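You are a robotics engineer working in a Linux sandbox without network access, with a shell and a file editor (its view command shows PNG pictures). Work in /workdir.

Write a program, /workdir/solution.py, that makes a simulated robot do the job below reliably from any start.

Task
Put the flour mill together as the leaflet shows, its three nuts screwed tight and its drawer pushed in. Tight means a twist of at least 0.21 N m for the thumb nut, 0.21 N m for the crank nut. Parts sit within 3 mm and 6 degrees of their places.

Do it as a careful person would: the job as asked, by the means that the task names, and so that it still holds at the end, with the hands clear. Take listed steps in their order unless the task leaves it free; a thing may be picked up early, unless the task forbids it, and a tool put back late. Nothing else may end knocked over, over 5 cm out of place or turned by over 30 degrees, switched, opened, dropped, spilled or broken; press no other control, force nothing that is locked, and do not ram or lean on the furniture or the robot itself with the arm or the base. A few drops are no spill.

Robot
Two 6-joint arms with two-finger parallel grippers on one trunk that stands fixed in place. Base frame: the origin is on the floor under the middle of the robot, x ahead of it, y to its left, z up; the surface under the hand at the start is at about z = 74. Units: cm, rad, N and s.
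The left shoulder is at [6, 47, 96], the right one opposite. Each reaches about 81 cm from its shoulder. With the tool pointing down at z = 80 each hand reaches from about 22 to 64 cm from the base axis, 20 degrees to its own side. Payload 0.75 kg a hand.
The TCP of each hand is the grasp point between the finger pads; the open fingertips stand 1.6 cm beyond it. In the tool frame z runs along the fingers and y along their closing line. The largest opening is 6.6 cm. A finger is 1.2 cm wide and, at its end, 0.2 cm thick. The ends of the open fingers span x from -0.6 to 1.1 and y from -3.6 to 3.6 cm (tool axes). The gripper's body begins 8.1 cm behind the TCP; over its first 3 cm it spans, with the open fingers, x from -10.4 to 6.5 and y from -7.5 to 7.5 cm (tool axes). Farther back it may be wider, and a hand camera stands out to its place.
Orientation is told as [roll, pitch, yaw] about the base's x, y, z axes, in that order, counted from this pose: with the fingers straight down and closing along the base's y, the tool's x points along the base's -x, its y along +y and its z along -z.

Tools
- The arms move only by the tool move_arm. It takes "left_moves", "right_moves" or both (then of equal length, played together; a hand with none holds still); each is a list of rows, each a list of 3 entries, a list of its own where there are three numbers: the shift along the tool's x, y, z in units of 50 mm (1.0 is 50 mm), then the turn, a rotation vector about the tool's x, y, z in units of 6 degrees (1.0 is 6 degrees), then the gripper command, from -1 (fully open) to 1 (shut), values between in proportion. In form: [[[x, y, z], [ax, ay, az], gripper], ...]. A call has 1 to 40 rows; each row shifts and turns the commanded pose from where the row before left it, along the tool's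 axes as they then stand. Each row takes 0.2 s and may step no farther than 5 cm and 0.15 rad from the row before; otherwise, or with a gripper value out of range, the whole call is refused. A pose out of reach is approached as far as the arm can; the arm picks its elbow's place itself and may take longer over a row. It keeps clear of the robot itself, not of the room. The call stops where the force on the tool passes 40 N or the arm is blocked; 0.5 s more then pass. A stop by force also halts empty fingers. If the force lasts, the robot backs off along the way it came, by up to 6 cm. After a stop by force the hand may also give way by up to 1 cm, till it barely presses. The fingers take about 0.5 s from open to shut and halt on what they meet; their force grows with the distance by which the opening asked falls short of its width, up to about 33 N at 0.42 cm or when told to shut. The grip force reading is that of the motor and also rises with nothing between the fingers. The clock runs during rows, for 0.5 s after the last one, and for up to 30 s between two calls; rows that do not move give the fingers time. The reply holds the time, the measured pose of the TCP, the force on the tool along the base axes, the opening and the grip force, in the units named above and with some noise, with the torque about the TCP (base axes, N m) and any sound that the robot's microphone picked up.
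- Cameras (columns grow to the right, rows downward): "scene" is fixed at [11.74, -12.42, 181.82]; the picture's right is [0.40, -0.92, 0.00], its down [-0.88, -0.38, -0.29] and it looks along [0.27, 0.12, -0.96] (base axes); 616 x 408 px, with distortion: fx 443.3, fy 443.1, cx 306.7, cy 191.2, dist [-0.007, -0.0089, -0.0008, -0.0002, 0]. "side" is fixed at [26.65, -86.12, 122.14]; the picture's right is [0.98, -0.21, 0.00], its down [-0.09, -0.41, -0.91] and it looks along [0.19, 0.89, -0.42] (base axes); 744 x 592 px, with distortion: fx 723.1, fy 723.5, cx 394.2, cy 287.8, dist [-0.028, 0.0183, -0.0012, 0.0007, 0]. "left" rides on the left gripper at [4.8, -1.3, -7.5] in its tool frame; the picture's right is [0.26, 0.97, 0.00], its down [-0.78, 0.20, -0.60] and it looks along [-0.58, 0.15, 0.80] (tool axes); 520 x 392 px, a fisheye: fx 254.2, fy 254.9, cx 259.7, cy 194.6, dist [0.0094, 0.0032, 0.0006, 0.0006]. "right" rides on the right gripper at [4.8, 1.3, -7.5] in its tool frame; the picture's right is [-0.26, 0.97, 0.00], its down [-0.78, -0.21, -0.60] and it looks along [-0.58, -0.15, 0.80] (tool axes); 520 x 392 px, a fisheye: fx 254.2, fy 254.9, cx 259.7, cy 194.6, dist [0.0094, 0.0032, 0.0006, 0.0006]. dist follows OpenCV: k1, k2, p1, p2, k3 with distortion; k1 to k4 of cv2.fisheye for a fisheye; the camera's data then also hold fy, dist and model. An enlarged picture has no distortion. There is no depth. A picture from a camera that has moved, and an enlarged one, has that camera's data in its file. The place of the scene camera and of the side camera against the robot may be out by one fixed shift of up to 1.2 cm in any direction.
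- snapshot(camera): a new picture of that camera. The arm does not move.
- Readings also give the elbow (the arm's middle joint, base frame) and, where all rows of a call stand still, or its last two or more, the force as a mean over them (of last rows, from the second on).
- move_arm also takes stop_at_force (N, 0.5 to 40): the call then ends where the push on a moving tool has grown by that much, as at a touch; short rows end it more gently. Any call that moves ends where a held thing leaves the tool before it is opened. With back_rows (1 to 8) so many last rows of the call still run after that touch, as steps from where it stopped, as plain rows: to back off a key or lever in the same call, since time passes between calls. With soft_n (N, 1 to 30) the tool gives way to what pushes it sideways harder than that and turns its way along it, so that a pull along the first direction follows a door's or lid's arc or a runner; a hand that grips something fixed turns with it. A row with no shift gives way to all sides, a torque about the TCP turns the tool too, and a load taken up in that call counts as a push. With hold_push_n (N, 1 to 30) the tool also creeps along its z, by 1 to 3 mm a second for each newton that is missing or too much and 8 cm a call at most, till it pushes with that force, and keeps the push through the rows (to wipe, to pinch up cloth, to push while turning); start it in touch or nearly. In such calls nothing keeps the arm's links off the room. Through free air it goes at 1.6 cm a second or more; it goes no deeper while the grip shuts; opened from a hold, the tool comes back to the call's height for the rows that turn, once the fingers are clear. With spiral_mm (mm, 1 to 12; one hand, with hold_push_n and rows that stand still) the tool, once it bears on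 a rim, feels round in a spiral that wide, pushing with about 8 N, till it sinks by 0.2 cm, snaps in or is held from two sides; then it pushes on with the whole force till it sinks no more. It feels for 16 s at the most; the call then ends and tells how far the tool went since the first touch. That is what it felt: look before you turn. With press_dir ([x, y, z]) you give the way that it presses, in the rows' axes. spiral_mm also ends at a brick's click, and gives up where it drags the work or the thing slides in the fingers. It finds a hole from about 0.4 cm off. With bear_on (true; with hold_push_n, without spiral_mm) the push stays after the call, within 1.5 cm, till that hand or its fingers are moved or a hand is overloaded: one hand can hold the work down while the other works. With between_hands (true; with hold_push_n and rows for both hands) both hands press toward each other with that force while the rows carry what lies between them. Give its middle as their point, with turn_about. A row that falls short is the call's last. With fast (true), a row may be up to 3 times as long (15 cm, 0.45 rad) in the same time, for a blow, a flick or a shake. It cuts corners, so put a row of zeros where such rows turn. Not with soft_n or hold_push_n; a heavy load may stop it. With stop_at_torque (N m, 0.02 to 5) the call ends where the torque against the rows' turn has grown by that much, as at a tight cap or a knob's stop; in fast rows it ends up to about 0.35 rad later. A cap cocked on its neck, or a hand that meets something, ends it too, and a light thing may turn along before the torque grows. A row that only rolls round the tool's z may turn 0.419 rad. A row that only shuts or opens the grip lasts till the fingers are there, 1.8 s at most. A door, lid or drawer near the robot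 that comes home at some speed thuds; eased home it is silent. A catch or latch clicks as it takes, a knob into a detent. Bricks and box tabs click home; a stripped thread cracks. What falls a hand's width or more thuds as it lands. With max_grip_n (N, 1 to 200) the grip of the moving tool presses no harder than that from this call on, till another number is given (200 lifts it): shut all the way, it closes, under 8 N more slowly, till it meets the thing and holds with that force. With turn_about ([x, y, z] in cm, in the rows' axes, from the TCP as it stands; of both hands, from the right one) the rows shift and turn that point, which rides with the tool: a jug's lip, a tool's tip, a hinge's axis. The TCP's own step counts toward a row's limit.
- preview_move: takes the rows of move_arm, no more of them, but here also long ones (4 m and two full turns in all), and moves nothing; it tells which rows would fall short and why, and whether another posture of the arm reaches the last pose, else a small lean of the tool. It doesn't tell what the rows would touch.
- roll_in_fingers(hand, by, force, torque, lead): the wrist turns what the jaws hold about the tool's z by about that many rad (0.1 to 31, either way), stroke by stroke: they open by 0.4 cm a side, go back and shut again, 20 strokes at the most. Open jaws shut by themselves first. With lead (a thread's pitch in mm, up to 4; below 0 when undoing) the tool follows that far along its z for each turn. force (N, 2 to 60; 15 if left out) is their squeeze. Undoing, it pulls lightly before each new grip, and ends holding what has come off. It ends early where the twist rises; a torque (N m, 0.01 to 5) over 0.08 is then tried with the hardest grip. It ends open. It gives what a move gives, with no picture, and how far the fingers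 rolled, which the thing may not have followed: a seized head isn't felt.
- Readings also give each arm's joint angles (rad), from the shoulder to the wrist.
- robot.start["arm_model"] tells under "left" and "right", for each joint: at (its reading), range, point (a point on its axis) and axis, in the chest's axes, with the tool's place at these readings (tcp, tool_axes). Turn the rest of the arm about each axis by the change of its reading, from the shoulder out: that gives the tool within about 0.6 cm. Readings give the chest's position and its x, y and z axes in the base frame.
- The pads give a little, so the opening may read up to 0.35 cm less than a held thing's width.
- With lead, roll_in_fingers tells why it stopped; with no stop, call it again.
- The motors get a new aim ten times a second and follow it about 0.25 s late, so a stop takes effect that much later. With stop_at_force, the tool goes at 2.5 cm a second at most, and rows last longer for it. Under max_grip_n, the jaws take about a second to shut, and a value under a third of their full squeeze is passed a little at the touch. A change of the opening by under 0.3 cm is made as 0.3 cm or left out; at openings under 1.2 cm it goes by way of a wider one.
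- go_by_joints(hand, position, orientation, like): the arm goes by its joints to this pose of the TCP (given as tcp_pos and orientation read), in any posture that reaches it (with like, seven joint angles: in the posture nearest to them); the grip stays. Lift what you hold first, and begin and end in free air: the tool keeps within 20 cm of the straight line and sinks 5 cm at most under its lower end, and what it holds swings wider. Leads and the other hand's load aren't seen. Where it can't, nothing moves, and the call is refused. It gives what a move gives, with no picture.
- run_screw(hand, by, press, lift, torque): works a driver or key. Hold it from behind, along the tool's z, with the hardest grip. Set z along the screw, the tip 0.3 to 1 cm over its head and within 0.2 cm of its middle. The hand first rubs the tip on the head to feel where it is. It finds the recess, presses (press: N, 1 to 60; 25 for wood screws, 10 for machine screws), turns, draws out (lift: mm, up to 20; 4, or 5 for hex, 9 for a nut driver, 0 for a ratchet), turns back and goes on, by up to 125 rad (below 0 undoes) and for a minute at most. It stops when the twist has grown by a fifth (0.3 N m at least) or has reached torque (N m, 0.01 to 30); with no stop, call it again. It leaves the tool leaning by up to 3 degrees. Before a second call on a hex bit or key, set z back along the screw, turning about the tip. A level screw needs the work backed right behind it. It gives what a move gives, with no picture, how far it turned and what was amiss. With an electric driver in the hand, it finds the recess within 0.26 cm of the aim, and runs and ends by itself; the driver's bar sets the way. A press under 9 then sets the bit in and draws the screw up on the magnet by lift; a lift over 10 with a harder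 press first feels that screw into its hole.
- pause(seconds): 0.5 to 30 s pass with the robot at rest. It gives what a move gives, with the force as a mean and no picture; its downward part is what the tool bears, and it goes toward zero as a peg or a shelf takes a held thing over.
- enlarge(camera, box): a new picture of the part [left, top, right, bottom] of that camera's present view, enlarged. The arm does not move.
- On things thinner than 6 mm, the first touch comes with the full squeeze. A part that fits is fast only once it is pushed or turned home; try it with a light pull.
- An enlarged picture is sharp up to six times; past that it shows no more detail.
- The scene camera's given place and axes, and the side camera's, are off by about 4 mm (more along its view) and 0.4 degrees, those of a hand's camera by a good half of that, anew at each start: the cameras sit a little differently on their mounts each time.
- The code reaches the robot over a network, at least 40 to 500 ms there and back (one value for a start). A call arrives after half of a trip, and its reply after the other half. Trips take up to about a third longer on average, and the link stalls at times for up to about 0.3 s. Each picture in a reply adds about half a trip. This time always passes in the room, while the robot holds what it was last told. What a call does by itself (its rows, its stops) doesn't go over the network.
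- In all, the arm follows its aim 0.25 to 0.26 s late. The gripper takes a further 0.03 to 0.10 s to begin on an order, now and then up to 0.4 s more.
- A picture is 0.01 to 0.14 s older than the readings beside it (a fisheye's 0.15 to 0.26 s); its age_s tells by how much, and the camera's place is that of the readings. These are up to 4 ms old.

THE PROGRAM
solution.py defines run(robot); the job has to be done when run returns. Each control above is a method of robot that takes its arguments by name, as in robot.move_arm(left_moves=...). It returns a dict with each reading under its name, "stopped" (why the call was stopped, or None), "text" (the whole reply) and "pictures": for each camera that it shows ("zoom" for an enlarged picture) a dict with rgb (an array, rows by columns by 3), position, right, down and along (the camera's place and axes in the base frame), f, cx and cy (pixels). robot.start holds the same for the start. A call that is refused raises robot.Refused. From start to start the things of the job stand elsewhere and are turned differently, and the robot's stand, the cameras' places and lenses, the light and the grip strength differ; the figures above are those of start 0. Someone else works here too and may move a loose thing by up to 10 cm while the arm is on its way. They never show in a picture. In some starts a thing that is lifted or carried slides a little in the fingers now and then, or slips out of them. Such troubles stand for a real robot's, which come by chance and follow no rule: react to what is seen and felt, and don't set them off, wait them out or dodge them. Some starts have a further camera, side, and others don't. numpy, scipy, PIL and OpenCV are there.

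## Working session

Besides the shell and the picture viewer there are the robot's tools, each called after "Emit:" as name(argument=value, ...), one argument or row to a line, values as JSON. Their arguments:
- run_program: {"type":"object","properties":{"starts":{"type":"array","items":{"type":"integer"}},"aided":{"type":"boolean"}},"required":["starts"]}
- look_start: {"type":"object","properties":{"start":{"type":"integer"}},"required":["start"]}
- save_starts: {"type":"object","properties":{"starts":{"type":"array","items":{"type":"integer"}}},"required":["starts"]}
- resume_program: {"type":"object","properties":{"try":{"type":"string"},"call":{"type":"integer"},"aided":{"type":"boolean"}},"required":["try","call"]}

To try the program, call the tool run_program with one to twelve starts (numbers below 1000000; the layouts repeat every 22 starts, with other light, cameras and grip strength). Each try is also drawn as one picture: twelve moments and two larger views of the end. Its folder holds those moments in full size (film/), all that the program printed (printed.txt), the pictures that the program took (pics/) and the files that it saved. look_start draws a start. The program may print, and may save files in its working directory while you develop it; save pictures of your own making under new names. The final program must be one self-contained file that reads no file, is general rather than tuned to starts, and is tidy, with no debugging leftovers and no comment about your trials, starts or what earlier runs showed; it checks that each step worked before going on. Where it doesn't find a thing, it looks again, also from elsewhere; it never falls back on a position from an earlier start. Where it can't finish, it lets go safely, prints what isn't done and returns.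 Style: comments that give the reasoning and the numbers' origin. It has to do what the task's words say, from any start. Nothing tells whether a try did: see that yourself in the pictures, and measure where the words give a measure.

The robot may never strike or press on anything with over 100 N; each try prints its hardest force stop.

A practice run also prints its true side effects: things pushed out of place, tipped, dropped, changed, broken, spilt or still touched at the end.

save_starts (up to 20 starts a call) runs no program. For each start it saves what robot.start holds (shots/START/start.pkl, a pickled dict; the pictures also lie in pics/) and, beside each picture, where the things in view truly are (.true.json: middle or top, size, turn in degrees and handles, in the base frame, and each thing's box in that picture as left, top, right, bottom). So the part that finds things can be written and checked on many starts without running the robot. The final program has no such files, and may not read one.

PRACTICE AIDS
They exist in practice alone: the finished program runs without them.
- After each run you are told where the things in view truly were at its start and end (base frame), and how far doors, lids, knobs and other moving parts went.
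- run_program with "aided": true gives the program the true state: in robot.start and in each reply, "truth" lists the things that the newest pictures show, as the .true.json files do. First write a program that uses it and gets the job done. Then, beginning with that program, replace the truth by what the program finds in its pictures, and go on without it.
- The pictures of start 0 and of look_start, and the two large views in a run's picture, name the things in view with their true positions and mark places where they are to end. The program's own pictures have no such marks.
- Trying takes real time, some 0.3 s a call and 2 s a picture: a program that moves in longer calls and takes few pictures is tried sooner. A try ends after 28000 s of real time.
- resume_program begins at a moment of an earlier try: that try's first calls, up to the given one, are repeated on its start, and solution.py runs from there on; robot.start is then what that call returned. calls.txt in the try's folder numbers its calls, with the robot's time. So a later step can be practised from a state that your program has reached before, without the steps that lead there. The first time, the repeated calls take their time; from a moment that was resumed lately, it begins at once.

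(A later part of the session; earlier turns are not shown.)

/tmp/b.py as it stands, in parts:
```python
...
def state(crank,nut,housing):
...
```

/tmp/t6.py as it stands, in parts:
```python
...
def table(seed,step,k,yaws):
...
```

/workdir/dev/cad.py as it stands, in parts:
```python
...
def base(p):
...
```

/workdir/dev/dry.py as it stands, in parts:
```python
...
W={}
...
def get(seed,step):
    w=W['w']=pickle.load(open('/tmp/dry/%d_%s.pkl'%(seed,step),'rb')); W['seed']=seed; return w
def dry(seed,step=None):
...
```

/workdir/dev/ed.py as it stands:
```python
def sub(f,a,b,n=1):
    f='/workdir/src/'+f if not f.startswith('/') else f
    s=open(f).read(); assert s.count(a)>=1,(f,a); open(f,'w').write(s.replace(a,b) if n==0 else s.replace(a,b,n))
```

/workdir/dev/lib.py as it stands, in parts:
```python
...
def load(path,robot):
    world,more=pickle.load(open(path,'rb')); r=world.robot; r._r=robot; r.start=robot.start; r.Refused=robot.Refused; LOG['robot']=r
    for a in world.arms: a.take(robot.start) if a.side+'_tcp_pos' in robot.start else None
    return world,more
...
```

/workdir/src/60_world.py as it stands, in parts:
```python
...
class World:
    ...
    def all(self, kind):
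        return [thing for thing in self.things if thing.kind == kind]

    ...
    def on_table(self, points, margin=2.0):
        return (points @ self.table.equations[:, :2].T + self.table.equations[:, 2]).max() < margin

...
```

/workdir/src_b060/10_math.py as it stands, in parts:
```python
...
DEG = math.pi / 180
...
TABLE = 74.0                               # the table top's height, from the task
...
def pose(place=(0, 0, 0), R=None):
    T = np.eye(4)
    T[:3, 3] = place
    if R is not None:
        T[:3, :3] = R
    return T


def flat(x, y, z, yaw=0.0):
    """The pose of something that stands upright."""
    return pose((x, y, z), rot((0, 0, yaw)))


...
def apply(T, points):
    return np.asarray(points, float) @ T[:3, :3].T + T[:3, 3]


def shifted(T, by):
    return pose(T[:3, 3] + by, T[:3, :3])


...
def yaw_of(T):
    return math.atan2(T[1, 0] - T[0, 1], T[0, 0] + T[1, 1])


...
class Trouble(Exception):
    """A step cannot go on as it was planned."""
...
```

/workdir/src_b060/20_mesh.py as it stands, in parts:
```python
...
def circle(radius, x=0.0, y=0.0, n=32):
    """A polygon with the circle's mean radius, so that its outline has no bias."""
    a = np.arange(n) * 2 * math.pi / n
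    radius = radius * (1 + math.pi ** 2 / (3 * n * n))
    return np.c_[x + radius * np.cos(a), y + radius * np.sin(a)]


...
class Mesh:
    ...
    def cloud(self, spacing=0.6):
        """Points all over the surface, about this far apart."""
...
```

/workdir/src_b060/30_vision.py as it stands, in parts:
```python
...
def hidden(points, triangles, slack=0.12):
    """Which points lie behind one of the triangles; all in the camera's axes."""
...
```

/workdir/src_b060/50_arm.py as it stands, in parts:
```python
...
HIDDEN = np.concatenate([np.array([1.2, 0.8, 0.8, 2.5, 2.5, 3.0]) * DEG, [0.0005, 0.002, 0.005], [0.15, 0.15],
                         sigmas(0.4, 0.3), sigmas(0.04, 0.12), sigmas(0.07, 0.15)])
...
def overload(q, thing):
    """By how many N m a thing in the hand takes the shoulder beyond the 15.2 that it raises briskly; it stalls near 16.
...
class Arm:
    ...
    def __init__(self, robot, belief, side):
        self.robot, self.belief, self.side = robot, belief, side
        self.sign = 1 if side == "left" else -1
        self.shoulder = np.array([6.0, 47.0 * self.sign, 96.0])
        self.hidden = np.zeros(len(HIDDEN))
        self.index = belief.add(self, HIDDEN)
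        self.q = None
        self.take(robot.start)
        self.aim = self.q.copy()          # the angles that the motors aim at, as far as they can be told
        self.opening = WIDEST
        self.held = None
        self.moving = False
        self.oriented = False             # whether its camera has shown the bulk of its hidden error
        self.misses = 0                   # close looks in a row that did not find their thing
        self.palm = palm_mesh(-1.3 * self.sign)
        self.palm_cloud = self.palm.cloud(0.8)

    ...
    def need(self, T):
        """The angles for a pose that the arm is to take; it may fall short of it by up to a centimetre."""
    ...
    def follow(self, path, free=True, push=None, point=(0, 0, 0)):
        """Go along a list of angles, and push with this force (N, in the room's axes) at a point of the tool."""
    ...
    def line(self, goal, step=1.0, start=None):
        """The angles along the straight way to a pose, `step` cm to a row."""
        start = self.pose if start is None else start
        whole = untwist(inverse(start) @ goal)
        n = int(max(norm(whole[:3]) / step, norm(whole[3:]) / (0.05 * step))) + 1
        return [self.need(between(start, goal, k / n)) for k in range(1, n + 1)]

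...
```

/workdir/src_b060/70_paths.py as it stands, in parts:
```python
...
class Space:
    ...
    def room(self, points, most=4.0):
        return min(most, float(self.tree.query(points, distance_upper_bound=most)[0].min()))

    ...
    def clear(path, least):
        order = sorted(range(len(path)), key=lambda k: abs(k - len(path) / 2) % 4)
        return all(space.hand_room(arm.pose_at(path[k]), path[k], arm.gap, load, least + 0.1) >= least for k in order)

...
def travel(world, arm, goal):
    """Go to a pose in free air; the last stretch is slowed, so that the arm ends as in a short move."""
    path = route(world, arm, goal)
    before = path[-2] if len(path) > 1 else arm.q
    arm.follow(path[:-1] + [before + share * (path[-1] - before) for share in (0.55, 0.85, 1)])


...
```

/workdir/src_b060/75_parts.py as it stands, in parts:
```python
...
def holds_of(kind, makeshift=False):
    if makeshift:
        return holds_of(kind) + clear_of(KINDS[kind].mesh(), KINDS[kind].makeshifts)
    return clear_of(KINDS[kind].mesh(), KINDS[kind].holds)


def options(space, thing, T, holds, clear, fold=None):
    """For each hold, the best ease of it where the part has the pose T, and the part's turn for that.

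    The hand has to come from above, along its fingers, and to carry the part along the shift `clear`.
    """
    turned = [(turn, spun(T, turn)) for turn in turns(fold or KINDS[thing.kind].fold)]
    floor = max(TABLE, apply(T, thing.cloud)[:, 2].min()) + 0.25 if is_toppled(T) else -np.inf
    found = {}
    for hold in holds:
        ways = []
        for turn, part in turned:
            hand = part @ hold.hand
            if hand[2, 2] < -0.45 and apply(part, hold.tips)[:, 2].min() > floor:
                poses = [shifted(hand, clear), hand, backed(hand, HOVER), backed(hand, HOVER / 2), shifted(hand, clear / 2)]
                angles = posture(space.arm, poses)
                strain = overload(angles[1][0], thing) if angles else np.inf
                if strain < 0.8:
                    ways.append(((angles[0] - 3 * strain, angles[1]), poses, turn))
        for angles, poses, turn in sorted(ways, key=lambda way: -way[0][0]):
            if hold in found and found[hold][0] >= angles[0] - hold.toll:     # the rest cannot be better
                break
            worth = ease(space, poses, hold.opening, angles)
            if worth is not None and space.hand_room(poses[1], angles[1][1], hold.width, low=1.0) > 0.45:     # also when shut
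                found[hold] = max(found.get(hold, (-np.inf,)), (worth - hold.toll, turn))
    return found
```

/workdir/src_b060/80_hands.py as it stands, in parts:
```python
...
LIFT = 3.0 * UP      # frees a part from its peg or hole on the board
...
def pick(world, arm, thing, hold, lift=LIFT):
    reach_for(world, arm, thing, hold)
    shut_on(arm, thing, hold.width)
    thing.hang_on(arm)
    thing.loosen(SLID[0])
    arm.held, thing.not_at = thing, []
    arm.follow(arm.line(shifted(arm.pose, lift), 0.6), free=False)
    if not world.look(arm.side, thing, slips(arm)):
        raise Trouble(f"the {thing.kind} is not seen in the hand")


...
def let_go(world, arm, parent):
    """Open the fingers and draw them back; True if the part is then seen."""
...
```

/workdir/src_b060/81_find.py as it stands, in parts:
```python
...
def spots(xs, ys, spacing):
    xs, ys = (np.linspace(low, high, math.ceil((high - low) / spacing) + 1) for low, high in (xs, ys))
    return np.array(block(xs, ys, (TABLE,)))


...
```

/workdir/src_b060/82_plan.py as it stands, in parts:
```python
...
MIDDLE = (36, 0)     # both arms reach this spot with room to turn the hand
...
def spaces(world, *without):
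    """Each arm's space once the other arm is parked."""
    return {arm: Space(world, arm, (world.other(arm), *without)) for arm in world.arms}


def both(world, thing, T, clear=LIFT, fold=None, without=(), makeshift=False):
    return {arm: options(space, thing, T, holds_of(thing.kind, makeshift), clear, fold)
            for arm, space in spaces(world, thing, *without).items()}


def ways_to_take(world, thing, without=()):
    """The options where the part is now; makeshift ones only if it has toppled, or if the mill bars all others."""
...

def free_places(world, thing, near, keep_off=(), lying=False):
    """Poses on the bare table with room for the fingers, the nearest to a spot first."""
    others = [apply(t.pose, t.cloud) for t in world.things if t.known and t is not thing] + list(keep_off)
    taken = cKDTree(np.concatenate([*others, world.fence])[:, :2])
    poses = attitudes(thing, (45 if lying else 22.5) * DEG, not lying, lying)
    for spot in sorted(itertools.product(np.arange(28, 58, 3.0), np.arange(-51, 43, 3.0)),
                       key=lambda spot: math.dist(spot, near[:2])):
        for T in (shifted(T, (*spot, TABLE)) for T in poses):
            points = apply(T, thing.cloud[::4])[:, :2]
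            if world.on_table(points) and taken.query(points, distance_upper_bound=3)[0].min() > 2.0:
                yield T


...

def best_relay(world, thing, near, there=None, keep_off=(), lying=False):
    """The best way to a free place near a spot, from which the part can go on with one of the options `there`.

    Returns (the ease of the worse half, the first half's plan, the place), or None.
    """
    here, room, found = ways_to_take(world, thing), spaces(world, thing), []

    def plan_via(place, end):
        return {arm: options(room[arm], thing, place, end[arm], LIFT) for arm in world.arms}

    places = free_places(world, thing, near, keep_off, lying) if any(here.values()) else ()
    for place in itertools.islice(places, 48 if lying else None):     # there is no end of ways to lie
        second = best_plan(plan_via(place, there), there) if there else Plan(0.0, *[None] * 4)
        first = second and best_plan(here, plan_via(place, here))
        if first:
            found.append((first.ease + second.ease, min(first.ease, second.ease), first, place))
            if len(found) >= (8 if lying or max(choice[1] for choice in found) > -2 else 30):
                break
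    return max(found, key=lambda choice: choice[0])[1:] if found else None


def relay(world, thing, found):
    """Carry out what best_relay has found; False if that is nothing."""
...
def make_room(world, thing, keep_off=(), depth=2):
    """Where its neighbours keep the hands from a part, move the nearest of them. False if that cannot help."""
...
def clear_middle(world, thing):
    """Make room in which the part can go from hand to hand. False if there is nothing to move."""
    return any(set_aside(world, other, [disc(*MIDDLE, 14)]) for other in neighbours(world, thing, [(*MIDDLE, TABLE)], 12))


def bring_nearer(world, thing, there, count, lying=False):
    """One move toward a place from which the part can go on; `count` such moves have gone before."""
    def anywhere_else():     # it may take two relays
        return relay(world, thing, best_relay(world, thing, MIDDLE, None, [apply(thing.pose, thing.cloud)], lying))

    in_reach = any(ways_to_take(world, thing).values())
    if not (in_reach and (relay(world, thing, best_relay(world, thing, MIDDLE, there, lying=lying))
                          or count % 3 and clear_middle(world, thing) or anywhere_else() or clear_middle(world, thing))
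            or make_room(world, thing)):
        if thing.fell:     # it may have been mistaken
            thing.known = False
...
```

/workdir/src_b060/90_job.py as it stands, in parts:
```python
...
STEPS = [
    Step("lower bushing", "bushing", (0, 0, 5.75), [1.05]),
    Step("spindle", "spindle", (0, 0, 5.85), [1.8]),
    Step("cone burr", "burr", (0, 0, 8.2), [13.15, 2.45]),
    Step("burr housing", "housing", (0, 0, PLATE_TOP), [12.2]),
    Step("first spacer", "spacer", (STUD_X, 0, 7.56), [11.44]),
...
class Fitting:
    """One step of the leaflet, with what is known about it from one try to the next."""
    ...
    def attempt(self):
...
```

```bash
cd /workdir; nproc; export OMP_NUM_THREADS=1; cat > dev/dry_h.py <<'EOF'
"""Dry run up to the housing; prints the overloads."""
import sys; sys.path.insert(0,'/workdir/dev')
import dry
from dry import *
dry.ALL=dry.ALL[:4]; lib.turn_crank=lambda *a:None
_pick=lib.pick; _let=lib.let_go; out=[]
def pick(world,arm,thing,hold,lift=LIFT):
    if thing.kind=='housing': out.append('pick %s %.2f'%(arm.side[0],overload(arm.need(thing.pose@hold.hand),thing)))
    else: out.append(thing.kind[:5]) if any(o.startswith('pick') for o in out) else None
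    _pick(world,arm,thing,hold,lift)
def let(world,arm,parent):
    if arm.held.kind=='housing': out.append('put %.2f'%overload(arm.q,arm.held))
    return _let(world,arm,parent)
lib.pick=pick; lib.let_go=let; lib.note=lambda *a:None
import io
for s in sys.argv[1:]:
    out.clear(); buf=io.StringIO(); t0=time.time()
    with contextlib.redirect_stdout(buf): dry.dry(int(s))
    print(s,os.environ.get('SHAKE',''),W['w'].base.pose[:2,3].round(1),round(yaw_of(W['w'].base.pose)/DEG),out,[l[:70] for l in buf.getvalue().splitlines() if 'Stopped' in l or 'Error' in l or 'base:' in l],'%.0fs'%(time.time()-t0),flush=True)
EOF
time (seq 0 21 | xargs -P $(nproc) -n 1 python3 dev/dry_h.py 2>&1 | sort -n)
```

```text
2
            ^^^^^^^
            ^^^^^^^
            ^^^^^^^
            ^^^^^^^
            ^^^^^^^
            ^^^^^^^
            ^^^^^^^
            ^^^^^^^
            ^^^^^^^
            ^^^^^^^
            ^^^^^^^
            ^^^^^^^
            ^^^^^^^
            ^^^^^^^
            ^^^^^^^
            ^^^^^^^
            ^^^^^^^
            ^^^^^^^
            ^^^^^^^
            ^^^^^^^
            ^^^^^^^
            ^^^^^^^
    dry.ALL=dry.ALL[:4]; lib.turn_crank=lambda *a:None
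    dry.ALL=dry.ALL[:4]; lib.turn_crank=lambda *a:None
    dry.ALL=dry.ALL[:4]; lib.turn_crank=lambda *a:None
    dry.ALL=dry.ALL[:4]; lib.turn_crank=lambda *a:None
    dry.ALL=dry.ALL[:4]; lib.turn_crank=lambda *a:None
    dry.ALL=dry.ALL[:4]; lib.turn_crank=lambda *a:None
    dry.ALL=dry.ALL[:4]; lib.turn_crank=lambda *a:None
    dry.ALL=dry.ALL[:4]; lib.turn_crank=lambda *a:None
    dry.ALL=dry.ALL[:4]; lib.turn_crank=lambda *a:None
    dry.ALL=dry.ALL[:4]; lib.turn_crank=lambda *a:None
    dry.ALL=dry.ALL[:4]; lib.turn_crank=lambda *a:None
    dry.ALL=dry.ALL[:4]; lib.turn_crank=lambda *a:None
    dry.ALL=dry.ALL[:4]; lib.turn_crank=lambda *a:None
    dry.ALL=dry.ALL[:4]; lib.turn_crank=lambda *a:None
    dry.ALL=dry.ALL[:4]; lib.turn_crank=lambda *a:None
    dry.ALL=dry.ALL[:4]; lib.turn_crank=lambda *a:None
    dry.ALL=dry.ALL[:4]; lib.turn_crank=lambda *a:None
    dry.ALL=dry.ALL[:4]; lib.turn_crank=lambda *a:None
    dry.ALL=dry.ALL[:4]; lib.turn_crank=lambda *a:None
    dry.ALL=dry.ALL[:4]; lib.turn_crank=lambda *a:None
    dry.ALL=dry.ALL[:4]; lib.turn_crank=lambda *a:None
    dry.ALL=dry.ALL[:4]; lib.turn_crank=lambda *a:None
  File "/workdir/dev/dry_h.py", line 5, in <module>
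  File "/workdir/dev/dry_h.py", line 5, in <module>
  File "/workdir/dev/dry_h.py", line 5, in <module>
  File "/workdir/dev/dry_h.py", line 5, in <module>
  File "/workdir/dev/dry_h.py", line 5, in <module>
  File "/workdir/dev/dry_h.py", line 5, in <module>
  File "/workdir/dev/dry_h.py", line 5, in <module>
  File "/workdir/dev/dry_h.py", line 5, in <module>
  File "/workdir/dev/dry_h.py", line 5, in <module>
  File "/workdir/dev/dry_h.py", line 5, in <module>
  File "/workdir/dev/dry_h.py", line 5, in <module>
  File "/workdir/dev/dry_h.py", line 5, in <module>
  File "/workdir/dev/dry_h.py", line 5, in <module>
  File "/workdir/dev/dry_h.py", line 5, in <module>
  File "/workdir/dev/dry_h.py", line 5, in <module>
  File "/workdir/dev/dry_h.py", line 5, in <module>
  File "/workdir/dev/dry_h.py", line 5, in <module>
  File "/workdir/dev/dry_h.py", line 5, in <module>
  File "/workdir/dev/dry_h.py", line 5, in <module>
  File "/workdir/dev/dry_h.py", line 5, in <module>
  File "/workdir/dev/dry_h.py", line 5, in <module>
  File "/workdir/dev/dry_h.py", line 5, in <module>
AttributeError: 'function' object has no attribute 'ALL'
AttributeError: 'function' object has no attribute 'ALL'
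AttributeError: 'function' object has no attribute 'ALL'
AttributeError: 'function' object has no attribute 'ALL'
AttributeError: 'function' object has no attribute 'ALL'
AttributeError: 'function' object has no attribute 'ALL'
AttributeError: 'function' object has no attribute 'ALL'
AttributeError: 'function' object has no attribute 'ALL'
AttributeError: 'function' object has no attribute 'ALL'
AttributeError: 'function' object has no attribute 'ALL'
AttributeError: 'function' object has no attribute 'ALL'
AttributeError: 'function' object has no attribute 'ALL'
AttributeError: 'function' object has no attribute 'ALL'
AttributeError: 'function' object has no attribute 'ALL'
AttributeError: 'function' object has no attribute 'ALL'
AttributeError: 'function' object has no attribute 'ALL'
AttributeError: 'function' object has no attribute 'ALL'
AttributeError: 'function' object has no attribute 'ALL'
AttributeError: 'function' object has no attribute 'ALL'
AttributeError: 'function' object has no attribute 'ALL'
AttributeError: 'function' object has no attribute 'ALL'
AttributeError: 'function' object has no attribute 'ALL'
Traceback (most recent call last):
Traceback (most recent call last):
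Traceback (most recent call last):
Traceback (most recent call last):
Traceback (most recent call last):
Traceback (most recent call last):
Traceback (most recent call last):
Traceback (most recent call last):
Traceback (most recent call last):
Traceback (most recent call last):
Traceback (most recent call last):
Traceback (most recent call last):
Traceback (most recent call last):
Traceback (most recent call last):
Traceback (most recent call last):
Traceback (most recent call last):
Traceback (most recent call last):
Traceback (most recent call last):
Traceback (most recent call last):
Traceback (most recent call last):
Traceback (most recent call last):
Traceback (most recent call last):
real	0m7.836s
user	0m7.149s
sys	0m0.654s
```

```bash
cd /workdir/dev; export OMP_NUM_THREADS=1; python3 - <<'EOF'
from ed import sub
sub('50_arm.py','''        self.misses = 0                   # close looks in a row that did not find their thing
''','''        self.misses = 0                   # close looks in a row that did not find their thing
        self.reserve = 0.4                # the overload (N m) that a plan may ask of its shoulder
''')
sub('75_parts.py','''                if strain < 0.8:
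''','''                if strain < space.arm.reserve:
''')
sub('80_hands.py','''    arm.follow(arm.line(shifted(arm.pose, lift), 0.6), free=False)
    if not world.look''','''    start = arm.pose
    arm.follow(arm.line(shifted(start, lift), 0.6), free=False)
    if overload(arm.q, thing) and (arm.pose - start)[2, 3] < 0.4 * lift[2] - 0.2:     # the shoulder has stalled
        arm.reserve = max(overload(arm.q, thing) - 0.25, 0.01)
        arm.follow(arm.line(start, 0.6), free=False)
        let_go(world, arm, None)
        raise Trouble(f"the {thing.kind} is too heavy to lift that far out")
    if not world.look''')
sub('70_paths.py','''    before = path[-2] if len(path) > 1 else arm.q
''','''    while len(path) > 2 and overload(arm.q, arm.held) and path[0][1] < arm.q[1]:
        arm.follow([path.pop(0)], free=False)     # an overloaded shoulder is slow, so the other joints wait for it
    before = path[-2] if len(path) > 1 else arm.q
''')
EOF
cd ..; sed -i 's/^import dry$/import dry as D/; s/^dry.ALL=dry.ALL/D.ALL=D.ALL/; s/dry.dry(int/D.dry(int/' dev/dry_h.py; time (seq 0 21 | xargs -P 2 -n 1 python3 dev/dry_h.py 2>&1 | sort -n | cut -c1-260)
```

```text
0  [46.5 -2. ] -92 ['pick l 0.00', 'put 0.00'] [] 12s
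1  [47.1  3.9] -89 ['pick r 0.00', 'put 0.21', 'pick l 0.00', 'put 0.00'] [] 21s
2  [45.9 -8. ] -90 ['pick r 0.00', 'put 0.00'] [] 21s
3  [46.1  8. ] -90 ['pick r 0.00', 'put 0.00', 'pick l 0.00', 'put 0.00'] [] 20s
4  [49.8  5.6] -105 ['pick l 0.00', 'put 0.00'] [] 19s
5  [ 45.6 -10. ] -77 ['pick r 0.00', 'put 0.00', 'pick r 0.00', 'put 0.00'] [] 65s
6  [46.8 -6.4] -90 ['pick r 0.00', 'put 0.00'] [] 12s
7  [47.3  8.7] -89 ['pick r 0.00', 'put 0.00', 'pick l 0.00', 'put 0.00'] [] 25s
8  [45.5  0.8] -88 ['pick r 0.00', 'put 0.00'] [] 18s
9  [46.2 -5.5] -90 ['pick l 0.00', 'put 0.00', 'pick r 0.00', 'put 0.00'] [] 40s
10  [42.3 -6.8] 27 ['pick r 0.00', 'put 0.00'] [] 31s
11  [ 45.7 -10. ] -94 ['pick r 0.00', 'put 0.00', 'pick r 0.00', 'put 0.00'] [] 52s
12  [53.9  2.8] -67 ['pick r 0.00', 'put 0.00', 'pick r 0.00', 'put 0.56'] [] 61s
13  [46.1 -2. ] -90 ['pick l 0.14', 'put 0.00', 'pick r 0.00', 'put 0.00'] [] 28s
14  [44.4 -4.6] -90 ['pick r 0.00', 'put 0.00', 'pick r 0.00', 'put 0.00'] [] 23s
15  [52.8  1.6] -75 ['pick r 0.00', 'put 0.00', 'pick r 0.00', 'put 0.30'] [] 36s
16  [45.8 -9.8] -107 ['pick r 0.00', 'put 0.00'] [] 42s
17  [47.  -1.3] -87 ['pick r 0.00', 'put 0.00'] [] 14s
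18  [46.9 -2.8] -89 ['pick r 0.00', 'put 0.00', 'pick r 0.00', 'put 0.00'] [] 23s
19  [53.   2.3] -107 ['pick r 0.00', 'put 0.03', 'pick l 0.00', 'put 0.00'] [] 38s
20  [54.2  2.5] -90 ['pick r 0.00', 'put 0.00', 'thumb', 'pick r 0.00', 'put 0.00', 'pick l 0.00', 'put 0.16'] [] 32s
21  [46.  -8.9] -90 ['pick r 0.00', 'put 0.00'] [] 22s
real	5m35.601s
user	10m58.001s
sys	0m0.998s
```

```bash
cd /workdir; export OMP_NUM_THREADS=1; cat > /tmp/d.py <<'EOF'
import sys; sys.path.insert(0,'/tmp')
from b import *
for seed in map(int,sys.argv[1:]):
    w=state((38.8,5,90),(41.9,-4.6),(42.2,-18.4,100)); rng=np.random.default_rng(seed)
    if seed:
        for a in w.arms: a.hidden[:]=rng.normal(size=len(HIDDEN))*HIDDEN; a._pose=None
    f=Fitting(w,STEPS[3]); print('== seed',seed); t=time.time()
    try: f.attempt(); print('ok')
    except Trouble as e: print('FAIL',e)
    print('%.0fs'%(time.time()-t))
EOF
(python3 /tmp/d.py 0 1 2 > /tmp/d1.txt 2>&1 &  python3 /tmp/d.py 3 4 5 > /tmp/d2.txt 2>&1; wait); cat /tmp/d1.txt /tmp/d2.txt | cut -c1-150
```

```text
== seed 0
     aside housing [49. -9.] 0 0 (7s)
     take housing right (180,42 toll 0.0) -0.92 0 180 (0s)
     aside crank [52. 18.] 135 0 (4s)
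     take crank left (180,22 toll 0.3) -1.82 0 0 (0s)
     aside thumb nut [ 43. -18.] 0 0 (5s)
     take thumb nut right (0,35 toll 0.0) -0.89 0 300 (0s)
FAIL no hand can get at the housing
28s
== seed 1
     aside housing [ 52. -12.] 158 0 (19s)
     take housing right (0,42 toll 0.0) -1.0 180 180 (0s)
     aside crank [52. 18.] 135 0 (3s)
     take crank left (180,12 toll 0.6) -1.96 0 0 (0s)
     aside thumb nut [ 43. -15.] 0 0 (4s)
     take thumb nut right (0,35 toll 0.0) -0.59 105 300 (0s)
FAIL no hand can get at the housing
26s
== seed 2
     aside housing [ 52. -12.] 158 0 (19s)
     take housing right (0,42 toll 0.0) -1.0 180 180 (0s)
     aside crank [41. 23.] -23 0 (3s)
     take crank left (180,22 toll 0.3) -1.73 0 0 (0s)
     aside thumb nut [ 43. -15.] 0 0 (4s)
     take thumb nut right (0,35 toll 0.0) -0.61 105 300 (0s)
FAIL no hand can get at the housing
27s
== seed 3
     aside housing [ 52. -12.] 158 0 (6s)
     take housing right (0,42 toll 0.0) -0.99 180 180 (0s)
     aside crank [52. 18.] 135 0 (3s)
     take crank left (180,22 toll 0.3) -1.81 0 0 (0s)
     aside thumb nut [ 43. -15.] 0 0 (4s)
     take thumb nut right (0,35 toll 0.0) -0.59 105 300 (0s)
FAIL no hand can get at the housing
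26s
== seed 4
     aside housing [ 52. -12.] 158 0 (19s)
     take housing right (0,42 toll 0.0) -0.92 180 180 (0s)
     aside crank [51. 19.] 158 0 (3s)
     take crank left (180,22 toll 0.3) -1.79 0 0 (0s)
     aside thumb nut [ 43. -15.] 0 0 (4s)
     take thumb nut right (0,35 toll 0.0) -0.61 105 315 (0s)
FAIL no hand can get at the housing
27s
== seed 5
     aside housing [49. -9.] 0 0 (19s)
     take housing right (180,42 toll 0.0) -0.87 0 180 (0s)
     aside crank [46. 24.] -45 0 (4s)
     take crank left (180,22 toll 0.3) -1.88 0 0 (0s)
     aside thumb nut [ 43. -18.] 0 0 (6s)
     take thumb nut right (0,35 toll 0.0) -0.91 0 300 (0s)
FAIL no hand can get at the housing
30s
```

```bash
cd /workdir; export OMP_NUM_THREADS=1; grep -n "fence_off(" -B22 src/81_find.py | sed -n 24,75p; cat > /tmp/e.py <<'EOF'
import sys; sys.path.insert(0,'/tmp')
from b import *
w=state((52,18,135),(43,-18),(42.2,-28.4,100)); h=w.all('housing')[0]; f=Fitting(w,STEPS[3])
there=both(w,h,*f.course,f.fold); L,R=w.arms; room=spaces(w,h)
base=cKDTree(apply(w.base.pose,w.base.cloud)[:,:2])
few=[k for k in holds_of('housing') if k.toll<0.35]
for x in np.arange(35.5,45,1.5):
  for y in np.arange(-12,16,3.):
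    res=[]
    for yaw in np.arange(0,180,22.5):
        T=flat(x,y,74,yaw*DEG); p=apply(T,h.cloud[::4])[:,:2]; d=base.query(p)[0].min()
        if d<0.8: continue
        a=options(room[L],h,T,there[L],LIFT)
        r=options(room[R],h,T,few,LIFT)
        l=options(room[L],h,T,few,LIFT) if r and not a else {}
        over=(p@w.table.equations[:,:2].T+w.table.equations[:,2]).max()
        if r and (a or l): res.append('%d:%s d%.1f o%.1f r%.1f l%.1f'%(yaw,'GO' if a else 'any',d,over,max(v[0] for v in r.values()),max(v[0] for v in (a or l).values())))
    if res: print(x,y,res,flush=True)
EOF
time timeout 200 python3 /tmp/e.py | cut -c1-260
```

```text
355-
356-
357:def fence_off(world, kit, front, edge):
35.5 -12.0 ['0:GO d9.6 o9.7 r-0.4 l-1.0', '22:any d7.7 o9.5 r-0.4 l-1.0', '45:GO d6.4 o8.4 r-0.4 l-1.1', '67:GO d6.3 o6.8 r-0.4 l-2.0', '90:any d7.5 o5.9 r-0.4 l-1.0', '112:any d9.4 o5.9 r-0.4 l-1.0', '135:any d9.9 o7.7 r-0.4 l-1.0', '157:any d9.9 o9.1 r-0.4 l
35.5 -9.0 ['0:GO d6.7 o9.5 r-0.3 l-0.9', '22:any d4.8 o9.2 r-0.3 l-0.3', '45:GO d3.7 o8.2 r-0.3 l-1.3', '67:GO d4.2 o6.5 r-0.3 l-0.3', '90:GO d6.0 o5.7 r-0.3 l-3.1', '112:any d7.5 o5.7 r-0.3 l-0.3', '135:any d7.5 o7.5 r-0.3 l-0.3', '157:GO d7.5 o8.9 r-0.3 l-0.
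35.5 -6.0 ['0:GO d3.8 o9.2 r-0.3 l-1.0', '22:any d2.0 o9.0 r-0.3 l-0.3', '45:GO d1.8 o7.9 r-0.3 l-1.6', '67:GO d3.4 o6.2 r-0.3 l-0.5', '90:GO d5.2 o5.4 r-0.3 l-0.3', '112:any d5.5 o5.4 r-0.3 l-0.3', '135:any d5.5 o7.2 r-0.3 l-0.3', '157:GO d5.3 o8.6 r-0.3 l-0.
35.5 -3.0 ['0:GO d1.2 o8.9 r-0.3 l-1.1', '45:GO d2.0 o7.6 r-0.3 l-2.7', '67:GO d3.8 o6.0 r-0.3 l-0.7', '90:GO d4.1 o5.1 r-0.3 l-0.3', '112:GO d4.1 o5.1 r-0.3 l-0.7', '135:any d4.1 o6.9 r-0.3 l-0.3', '157:any d3.0 o8.3 r-0.3 l-0.3']
35.5 0.0 ['22:any d1.2 o8.4 r-0.3 l-0.3', '45:GO d2.9 o7.4 r-0.3 l-2.9', '67:GO d3.8 o5.7 r-0.3 l-1.0', '90:GO d3.9 o4.8 r-0.3 l-0.4', '112:GO d3.8 o4.9 r-0.3 l-0.3', '135:any d2.7 o6.7 r-0.3 l-0.3', '157:GO d1.2 o8.0 r-0.3 l-1.1']
35.5 3.0 ['0:GO d1.0 o8.4 r-0.3 l-1.1', '22:GO d2.1 o8.2 r-0.3 l-3.1', '45:GO d3.7 o7.1 r-0.3 l-3.2', '67:GO d4.6 o5.4 r-0.3 l-1.2', '90:GO d4.6 o4.6 r-0.3 l-0.4', '112:GO d3.5 o5.2 r-0.3 l-0.3', '135:GO d1.8 o6.9 r-0.3 l-1.1']
35.5 6.0 ['0:GO d1.9 o8.3 r-0.3 l-1.1', '22:GO d2.9 o7.9 r-0.3 l-3.0', '45:GO d4.6 o6.8 r-0.3 l-3.3', '67:GO d5.5 o5.2 r-0.3 l-1.4', '90:GO d5.5 o4.5 r-0.3 l-0.4', '112:GO d3.9 o5.7 r-0.3 l-0.4', '135:GO d2.3 o7.4 r-0.3 l-0.3', '157:GO d1.7 o8.2 r-0.3 l-0.4']
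35.5 9.0 ['0:GO d2.8 o8.8 r-0.3 l-1.1', '22:GO d3.8 o8.0 r-0.3 l-2.6', '45:GO d5.5 o6.6 r-0.3 l-3.4', '67:GO d6.4 o5.1 r-0.3 l-1.5', '90:GO d6.4 o5.1 r-0.3 l-0.5', '112:GO d4.7 o6.3 r-0.3 l-0.4', '135:GO d3.2 o7.9 r-0.3 l-0.3', '157:GO d2.6 o8.8 r-0.3 l-0.4']
35.5 12.0 ['0:GO d3.7 o9.4 r-1.0 l-1.0', '22:GO d4.7 o8.5 r-1.0 l-2.5', '45:any d6.4 o7.0 r-1.0 l-0.4', '67:GO d7.2 o5.6 r-1.0 l-1.8', '90:GO d7.2 o5.6 r-1.0 l-0.6', '112:GO d5.6 o6.8 r-1.0 l-0.4', '135:GO d4.1 o8.5 r-1.0 l-0.4', '157:GO d3.4 o9.3 r-1.0 l-0.4'
35.5 15.0 ['22:GO d5.6 o9.1 r-3.1 l-2.3', '67:GO d8.1 o6.1 r-3.1 l-2.0', '112:GO d6.5 o7.4 r-3.1 l-0.4', '157:GO d4.3 o9.8 r-3.1 l-0.4']
37.0 -12.0 ['0:GO d9.1 o8.2 r-0.3 l-1.5', '22:GO d7.2 o8.0 r-0.3 l-1.5', '45:GO d5.8 o6.9 r-0.3 l-1.5', '67:any d5.4 o5.3 r-0.3 l-1.5', '90:any d6.4 o4.4 r-0.3 l-1.5', '112:any d8.3 o4.4 r-0.3 l-1.5', '135:any d9.2 o6.2 r-0.3 l-1.5', '157:any d9.2 o7.6 r-0.3 l
37.0 -9.0 ['0:GO d6.2 o8.0 r-0.3 l-0.8', '22:any d4.3 o7.8 r-0.3 l-0.3', '45:GO d3.0 o6.7 r-0.3 l-1.3', '67:GO d3.0 o5.0 r-0.3 l-0.3', '90:any d4.6 o4.2 r-0.3 l-0.4', '112:any d6.4 o4.2 r-0.3 l-0.3', '135:any d6.6 o6.0 r-0.3 l-0.4', '157:any d6.6 o7.4 r-0.3 l-
37.0 -6.0 ['0:any d3.4 o7.7 r-0.3 l-0.3', '22:any d1.5 o7.5 r-0.3 l-0.3', '67:GO d1.9 o4.7 r-0.3 l-0.5', '90:GO d3.7 o3.9 r-0.3 l-0.3', '112:any d4.3 o3.9 r-0.3 l-0.3', '135:any d4.3 o5.7 r-0.3 l-0.3', '157:GO d4.3 o7.1 r-0.3 l-0.9']
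37.0 -3.0 ['67:GO d2.3 o4.5 r-0.3 l-0.8', '90:GO d2.7 o3.6 r-0.3 l-0.3', '112:GO d2.7 o3.6 r-0.3 l-0.9', '135:any d2.7 o5.4 r-0.3 l-0.3', '157:any d2.1 o6.8 r-0.3 l-0.3']
37.0 0.0 ['45:any d1.4 o5.9 r-0.3 l-0.3', '67:GO d2.4 o4.2 r-0.3 l-1.0', '90:GO d2.4 o3.4 r-0.3 l-0.4', '112:GO d2.4 o3.4 r-0.3 l-0.3', '135:any d1.4 o5.2 r-0.3 l-0.3']
37.0 3.0 ['45:any d2.3 o5.6 r-0.3 l-0.3', '67:GO d3.2 o3.9 r-0.3 l-1.2', '90:GO d3.2 o3.1 r-0.3 l-0.4', '112:GO d2.0 o3.7 r-0.3 l-0.3']
37.0 6.0 ['22:GO d1.5 o6.4 r-0.3 l-2.9', '45:GO d3.2 o5.3 r-0.3 l-3.4', '67:GO d4.0 o3.7 r-0.3 l-1.4', '90:GO d4.0 o3.1 r-0.3 l-0.4', '112:GO d2.4 o4.3 r-0.3 l-0.4', '135:GO d0.9 o5.9 r-0.3 l-0.3']
37.0 9.0 ['0:GO d1.4 o7.3 r-0.4 l-1.0', '22:GO d2.4 o6.5 r-0.3 l-2.4', '45:any d4.1 o5.1 r-0.4 l-0.3', '67:GO d4.9 o3.6 r-0.3 l-1.6', '90:GO d4.9 o3.6 r-0.4 l-0.5', '112:GO d3.3 o4.8 r-0.3 l-0.4', '135:GO d1.7 o6.4 r-0.4 l-0.3', '157:GO d1.1 o7.3 r-0.3 l-0.4']
37.0 12.0 ['0:GO d2.2 o7.9 r-1.5 l-1.0', '22:GO d3.3 o7.1 r-1.5 l-2.3', '45:any d4.9 o5.6 r-1.5 l-0.3', '67:GO d5.8 o4.1 r-1.5 l-1.8', '90:GO d5.8 o4.1 r-1.5 l-0.6', '112:GO d4.2 o5.3 r-1.5 l-0.4', '135:GO d2.6 o7.0 r-1.5 l-0.4', '157:GO d2.0 o7.8 r-1.5 l-0.3'
38.5 -12.0 ['0:GO d8.6 o6.7 r-0.3 l-2.1', '22:GO d6.8 o6.5 r-0.3 l-2.0', '45:GO d5.4 o5.4 r-0.3 l-2.0', '67:any d4.7 o3.8 r-0.3 l-2.0', '90:any d5.4 o2.9 r-0.3 l-2.0', '112:any d7.1 o2.9 r-0.3 l-2.0', '135:any d8.6 o4.7 r-0.3 l-2.0', '157:any d8.6 o6.1 r-0.3 l
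38.5 -9.0 ['0:GO d5.8 o6.5 r-0.3 l-0.7', '22:any d3.9 o6.3 r-0.3 l-0.4', '45:GO d2.5 o5.2 r-0.3 l-1.3', '67:GO d2.0 o3.5 r-0.3 l-0.4', '90:any d3.3 o2.7 r-0.3 l-0.6', '112:any d5.2 o2.7 r-0.3 l-0.4', '135:any d5.9 o4.5 r-0.3 l-0.6', '157:any d5.8 o5.9 r-0.3 l-
38.5 -6.0 ['0:any d2.9 o6.2 r-0.3 l-0.3', '22:any d1.0 o6.0 r-0.3 l-0.3', '90:GO d2.3 o2.4 r-0.3 l-0.3', '112:any d3.3 o2.4 r-0.3 l-0.3', '135:any d3.3 o4.2 r-0.3 l-0.3', '157:any d3.3 o5.6 r-0.3 l-0.3']
38.5 -3.0 ['67:GO d0.8 o3.0 r-0.3 l-0.8', '90:GO d1.3 o2.1 r-0.3 l-0.3', '112:GO d1.3 o2.1 r-0.3 l-1.4', '135:any d1.3 o3.9 r-0.3 l-0.3', '157:any d1.1 o5.3 r-0.3 l-0.3']
38.5 0.0 ['67:GO d0.9 o2.7 r-0.3 l-1.0', '90:GO d0.9 o1.9 r-0.3 l-0.3', '112:GO d0.9 o1.9 r-0.3 l-0.3']
38.5 3.0 ['45:any d0.9 o4.1 r-0.3 l-0.3', '67:GO d1.7 o2.4 r-0.3 l-1.2', '90:GO d1.7 o1.6 r-0.3 l-0.4']
38.5 6.0 ['45:any d1.7 o3.8 r-0.3 l-0.3', '67:GO d2.6 o2.2 r-0.3 l-1.4', '90:GO d2.6 o1.6 r-0.3 l-0.4', '112:GO d1.0 o2.8 r-0.3 l-0.4']
38.5 9.0 ['22:GO d1.0 o5.0 r-0.4 l-2.3', '45:any d2.6 o3.6 r-0.6 l-0.3', '67:GO d3.5 o2.1 r-0.4 l-1.6', '90:GO d3.5 o2.1 r-0.6 l-0.5', '112:GO d1.9 o3.3 r-0.4 l-0.4']
38.5 12.0 ['0:GO d0.8 o6.4 r-2.0 l-0.9', '22:GO d1.8 o5.6 r-2.0 l-2.2', '45:any d3.5 o4.1 r-2.0 l-0.3', '67:GO d4.4 o2.7 r-2.0 l-1.9', '90:GO d4.4 o2.7 r-2.0 l-0.6', '112:GO d2.7 o3.9 r-2.0 l-0.4', '135:GO d1.2 o5.5 r-2.0 l-0.4']
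40.0 -12.0 ['0:any d8.1 o5.2 r-0.3 l-2.7', '22:any d6.3 o5.0 r-0.3 l-2.6', '45:GO d4.9 o3.9 r-0.3 l-2.7', '67:any d4.3 o2.3 r-0.3 l-2.6', '90:any d4.6 o1.4 r-0.3 l-2.7', '112:any d6.1 o1.4 r-0.3 l-2.6', '135:any d8.0 o3.3 r-0.3 l-2.7', '157:any d8.1 o4.6 r-0.3
40.0 -9.0 ['0:GO d5.3 o5.0 r-0.3 l-1.2', '22:GO d3.5 o4.8 r-0.3 l-2.0', '45:GO d2.1 o3.7 r-0.3 l-1.3', '67:GO d1.5 o2.0 r-0.3 l-0.9', '90:any d2.1 o1.2 r-0.3 l-0.7', '112:any d4.1 o1.2 r-0.3 l-0.9', '135:any d5.3 o3.0 r-0.3 l-0.7', '157:any d5.3 o4.4 r-0.3 l-0
40.0 -6.0 ['0:any d2.5 o4.7 r-0.3 l-0.3', '90:GO d0.9 o0.9 r-0.3 l-0.8', '112:any d2.1 o0.9 r-0.3 l-0.3', '135:any d2.5 o2.7 r-0.3 l-0.3', '157:any d2.5 o4.1 r-0.3 l-0.3']
40.0 6.0 ['67:GO d1.2 o0.7 r-0.3 l-1.5', '90:GO d1.2 o0.1 r-0.3 l-0.4']
40.0 9.0 ['45:any d1.2 o2.1 r-0.7 l-0.4', '67:GO d2.1 o0.6 r-0.9 l-1.7', '90:GO d2.1 o0.6 r-0.7 l-0.5']
40.0 12.0 ['45:any d2.1 o2.6 r-2.7 l-0.4', '67:GO d2.9 o1.2 r-2.6 l-1.9', '90:GO d2.9 o1.2 r-2.7 l-0.7', '112:GO d1.3 o2.4 r-2.6 l-0.4']
41.5 -9.0 ['0:any d4.8 o3.5 r-0.3 l-1.3', '22:any d3.0 o3.3 r-0.3 l-1.2', '45:GO d1.6 o2.2 r-0.3 l-1.4', '67:GO d1.0 o0.5 r-0.3 l-1.4', '90:any d1.3 o-0.3 r-0.3 l-1.3', '112:any d2.9 o-0.3 r-0.3 l-1.2', '135:any d4.6 o1.5 r-0.3 l-1.3', '157:any d4.8 o2.9 r-0.3
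41.5 -6.0 ['0:any d2.0 o3.2 r-0.3 l-0.6', '112:any d1.1 o-0.6 r-0.3 l-0.7', '135:any d1.9 o1.2 r-0.3 l-0.6', '157:any d1.9 o2.6 r-0.3 l-0.7']
43.0 -9.0 ['0:any d4.4 o2.0 r-0.4 l-1.9', '22:any d2.6 o1.8 r-0.4 l-2.0', '45:GO d1.2 o0.7 r-0.4 l-3.0', '90:any d0.8 o-1.8 r-0.4 l-1.9', '112:any d1.9 o-1.8 r-0.4 l-2.0', '135:any d3.9 o-0.0 r-0.4 l-1.9', '157:any d4.4 o1.4 r-0.4 l-2.0']
43.0 -6.0 ['157:any d1.5 o1.1 r-0.3 l-2.0']
real	2m30.381s
user	2m30.292s
sys	0m0.064s
```

```bash
cd /workdir/dev; export OMP_NUM_THREADS=1; python3 - <<'EOF'
from ed import sub
sub('82_plan.py','''def free_places(world, thing, near, keep_off=(), lying=False):
    """Poses on the bare table with room for the fingers, the nearest to a spot first."""
''','''def free_places(world, thing, near, keep_off=(), lying=False, tight=False):
    """Poses on the bare table with room for the fingers, the nearest to a spot first.

    Tight ones are sought on a finer grid, and come a centimetre nearer to other things and to the table's edge.
    """
    step, room, overhang, reach = (1.5, 1.1, 3.0, 14) if tight else (3.0, 2.0, 2.0, np.inf)
''')
sub('82_plan.py','''    for spot in sorted(itertools.product(np.arange(28, 58, 3.0), np.arange(-51, 43, 3.0)),
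                       key=lambda spot: math.dist(spot, near[:2])):
        for T in (shifted(T, (*spot, TABLE)) for T in poses):
            points = apply(T, thing.cloud[::4])[:, :2]
            if world.on_table(points) and taken.query(points, distance_upper_bound=3)[0].min() > 2.0:
''','''    spots = {spot: math.dist(spot, near[:2]) for spot in itertools.product(np.arange(28, 58, step), np.arange(-51, 43, step))}
    for spot in sorted((spot for spot in spots if spots[spot] < reach), key=spots.get):
        for T in (shifted(T, (*spot, TABLE)) for T in poses):
            points = apply(T, thing.cloud[::4])[:, :2]
            if world.on_table(points, overhang) and taken.query(points, distance_upper_bound=3)[0].min() > room:
''')
sub('82_plan.py','''def best_relay(world, thing, near, there=None, keep_off=(), lying=False):''','''def best_relay(world, thing, near, there=None, keep_off=(), lying=False, tight=False):''')
sub('82_plan.py','''free_places(world, thing, near, keep_off, lying) if any''','''free_places(world, thing, near, keep_off, lying, tight) if any''')
sub('82_plan.py','''    def anywhere_else():     # it may take two relays
        return relay(world, thing, best_relay(world, thing, MIDDLE, None, [apply(thing.pose, thing.cloud)], lying))

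    in_reach = any(ways_to_take(world, thing).values())
    if not (in_reach and (relay(world, thing, best_relay(world, thing, MIDDLE, there, lying=lying))
                          or count % 3 and clear_middle(world, thing) or anywhere_else() or clear_middle(world, thing))
            or make_room(world, thing)):
''','''    def straight(tight=False):
        return relay(world, thing, best_relay(world, thing, MIDDLE, there, lying=lying, tight=tight))

    def tightly():           # between the mill and the table's edge there may be only just room
        return not lying and straight(True)

    def anywhere_else():     # it may take two relays
        return relay(world, thing, best_relay(world, thing, MIDDLE, None, [apply(thing.pose, thing.cloud)], lying))

    def clear():
        return clear_middle(world, thing)

    remedies = (straight, clear, tightly, anywhere_else) if count % 3 else (straight, anywhere_else, clear, tightly)
    in_reach = any(ways_to_take(world, thing).values())
    if not (in_reach and any(remedy() for remedy in remedies) or make_room(world, thing)):
''')
EOF
cd ..; grep -n "fence_off(" src/*.py; grep -n -B16 "    fence_off(" src/81_find.py; (python3 /tmp/d.py 0 1 2 > /tmp/d1.txt 2>&1 &  python3 /tmp/d.py 3 4 5 > /tmp/d2.txt 2>&1; wait); cat /tmp/d1.txt /tmp/d2.txt | cut -c1-150
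```

```text
src/81_find.py:354:    fence_off(world, points, front, first_run(rows, wood, rows[0] - 4))
src/81_find.py:357:def fence_off(world, kit, front, edge):
338-    return next((mark for k, mark in enumerate(marks) if sum(flags[k:k + 3]) == 3), default)
339-
340-
341-def mark_out(world):
342-    """Find the table's front edge, and the other kit to the right of ours, which also stands on a wooden board."""
343-    points = np.concatenate([apply(thing.pose, thing.cloud) for thing in world.things if thing.kind != "leaflet"])[:, :2]
344-    park(world, *world.arms)
345-    picture, rows = world.shoot("scene"), np.arange(22, 45, 0.5)
346-    white = table_colour(picture)
347-    bare = [(likeness(colours_at(picture, spots((x, x), (-25, 20), 0.5)), white, BARE) > 0.3).sum() > 50 for x in rows]
348-    front = first_run(rows, bare, 45)
349-    picture, rows = survey(world, world.arms[1], 48)[0], points[:, 1].min() - np.arange(0.5, 25, 0.5)
350-    white = table_colour(picture)
351-    wood = [(likeness(colours_at(picture, spots((30, 66), (y, y), 0.5) + BOARD_TOP * UP), white, WOOD) > 0.15).sum() > 16
352-            for y in rows]
353-    note('  front', front, 'fence', round(rows[0], 1), first_run(rows, wood, None))
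354:    fence_off(world, points, front, first_run(rows, wood, rows[0] - 4))
== seed 0
     aside housing [49. -9.] 0 0 (7s)
     take housing right (180,42 toll 0.0) -0.92 0 180 (0s)
     aside crank [52. 18.] 135 0 (4s)
     take crank left (180,22 toll 0.3) -1.82 0 0 (0s)
     aside thumb nut [ 43. -18.] 0 0 (5s)
     take thumb nut right (0,35 toll 0.0) -0.89 0 300 (0s)
     aside housing [38. -4.] 90 0 (19s)
     take housing right (90,25 toll 0.4) -1.19 180 180 (0s)
     take housing left (-90,42 toll 0.0) -2.1 180 180 (3s)
ok
39s
== seed 1
     aside housing [ 52. -12.] 158 0 (7s)
     take housing right (0,42 toll 0.0) -1.0 180 180 (0s)
     aside crank [52. 18.] 135 0 (3s)
     take crank left (180,12 toll 0.6) -1.96 0 0 (0s)
     aside thumb nut [ 43. -15.] 0 0 (4s)
     take thumb nut right (0,35 toll 0.0) -0.59 105 300 (0s)
     aside housing [38.  2.] 90 0 (13s)
     take housing right (105,25 toll 0.4) -1.12 0 180 (0s)
     take housing left (90,42 toll 0.0) -2.38 0 0 (3s)
ok
30s
== seed 2
     aside housing [ 52. -12.] 158 0 (7s)
     take housing right (0,42 toll 0.0) -1.0 180 180 (0s)
     aside crank [41. 23.] -23 0 (3s)
     take crank left (180,22 toll 0.3) -1.73 0 0 (0s)
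     aside thumb nut [ 43. -15.] 0 0 (5s)
     take thumb nut right (0,35 toll 0.0) -0.61 105 300 (0s)
     aside housing [38.  4.] 90 0 (14s)
     take housing right (105,35 toll 0.1) -1.0 0 180 (0s)
     take housing left (-90,42 toll 0.0) -2.49 180 180 (3s)
ok
33s
== seed 3
     aside housing [ 52. -12.] 158 0 (7s)
     take housing right (0,42 toll 0.0) -0.99 180 180 (0s)
     aside crank [52. 18.] 135 0 (4s)
     take crank left (180,22 toll 0.3) -1.81 0 0 (0s)
     aside thumb nut [ 43. -15.] 0 0 (5s)
     take thumb nut right (0,35 toll 0.0) -0.59 105 300 (0s)
     aside housing [40.  6.] 90 0 (16s)
     take housing right (105,35 toll 0.1) -0.95 0 180 (0s)
     take housing left (90,42 toll 0.0) -2.22 0 0 (3s)
ok
34s
== seed 4
     aside housing [ 52. -12.] 158 0 (7s)
     take housing right (0,42 toll 0.0) -0.92 180 180 (0s)
     aside crank [51. 19.] 158 0 (3s)
     take crank left (180,22 toll 0.3) -1.79 0 0 (0s)
     aside thumb nut [ 43. -15.] 0 0 (4s)
     take thumb nut right (0,35 toll 0.0) -0.61 105 315 (0s)
     aside housing [37.  4.] 90 0 (9s)
     take housing right (105,35 toll 0.1) -1.03 0 180 (0s)
     take housing left (-90,42 toll 0.0) -1.99 180 180 (4s)
ok
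27s
== seed 5
     aside housing [49. -9.] 0 0 (8s)
     take housing right (180,42 toll 0.0) -0.87 0 180 (0s)
     aside crank [46. 24.] -45 0 (4s)
     take crank left (180,22 toll 0.3) -1.88 0 0 (0s)
     aside thumb nut [ 43. -18.] 0 0 (6s)
     take thumb nut right (0,35 toll 0.0) -0.91 0 300 (0s)
     aside housing [38. -6.] 90 0 (18s)
     take housing right (90,25 toll 0.4) -1.2 180 180 (0s)
     take housing left (-90,42 toll 0.0) -2.34 180 180 (2s)
ok
38s
```

```bash
cd /workdir; export OMP_NUM_THREADS=1; grep -h "  front" runs/059_start*/log.txt runs/056_start129/log.txt runs/053_start107/log.txt; python3 - <<'EOF'
import sys; sys.path.insert(0,'/workdir/dev')
from lib import *
import glob
f='/workdir/runs/060_start173/pics/469_scene'
j=json.load(open(f+'.json')); im=cv2.imread(f+'.png'); S=3; im=cv2.resize(im,None,fx=S,fy=S,interpolation=cv2.INTER_CUBIC)
R=np.array([j['right'],j['down'],j['along']])
def pr(p):
    c=R@(np.array(p)-j['position']); return (int((c[0]/c[2]*j['f']+j['cx']+.5)*S),int((c[1]/c[2]*j.get('fy',j['f'])+j['cy']+.5)*S))
for x,col in ((34,(0,0,255)),(36,(0,255,0)),(38,(255,0,0))):
    for y in range(-30,31,2): cv2.circle(im,pr((x,y,74)),2,col,-1)
for p in ((41.9,-4.6,75.3),(42,17.2,75.3)): cv2.circle(im,pr(p),3,(255,0,255),-1)
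a=pr((40,0,74)); cv2.imwrite('/workdir/pics/m.png',im[max(0,a[1]-250):a[1]+250,max(0,a[0]-500):a[0]+500])
EOF
```

```text
  front 31.5 fence -45.3 -55.752826404924456
  front 25.0 fence -63.2 None
  front 26.0 fence -41.1 -55.098925328582425
  front 30.5 fence -64.9 None
  front 31.0 fence -56.1 -68.60570483180084
  front 36.5 fence -46.4 -52.933881581767025
  front 25.5 fence -57.4 None
  front 29.5 fence -56.3 -68.79217465678492
  front 24.5 fence -52.7 -59.67283046678172
  front 36.0 fence -54.4 -58.9211167138173
  front 25.0 fence -53.0 None
  front 26.0 fence -60.0 None
  front 34.5 fence -42.3 -51.80875532777975
  front 36.0 fence -42.5 -52.013530132290214
```

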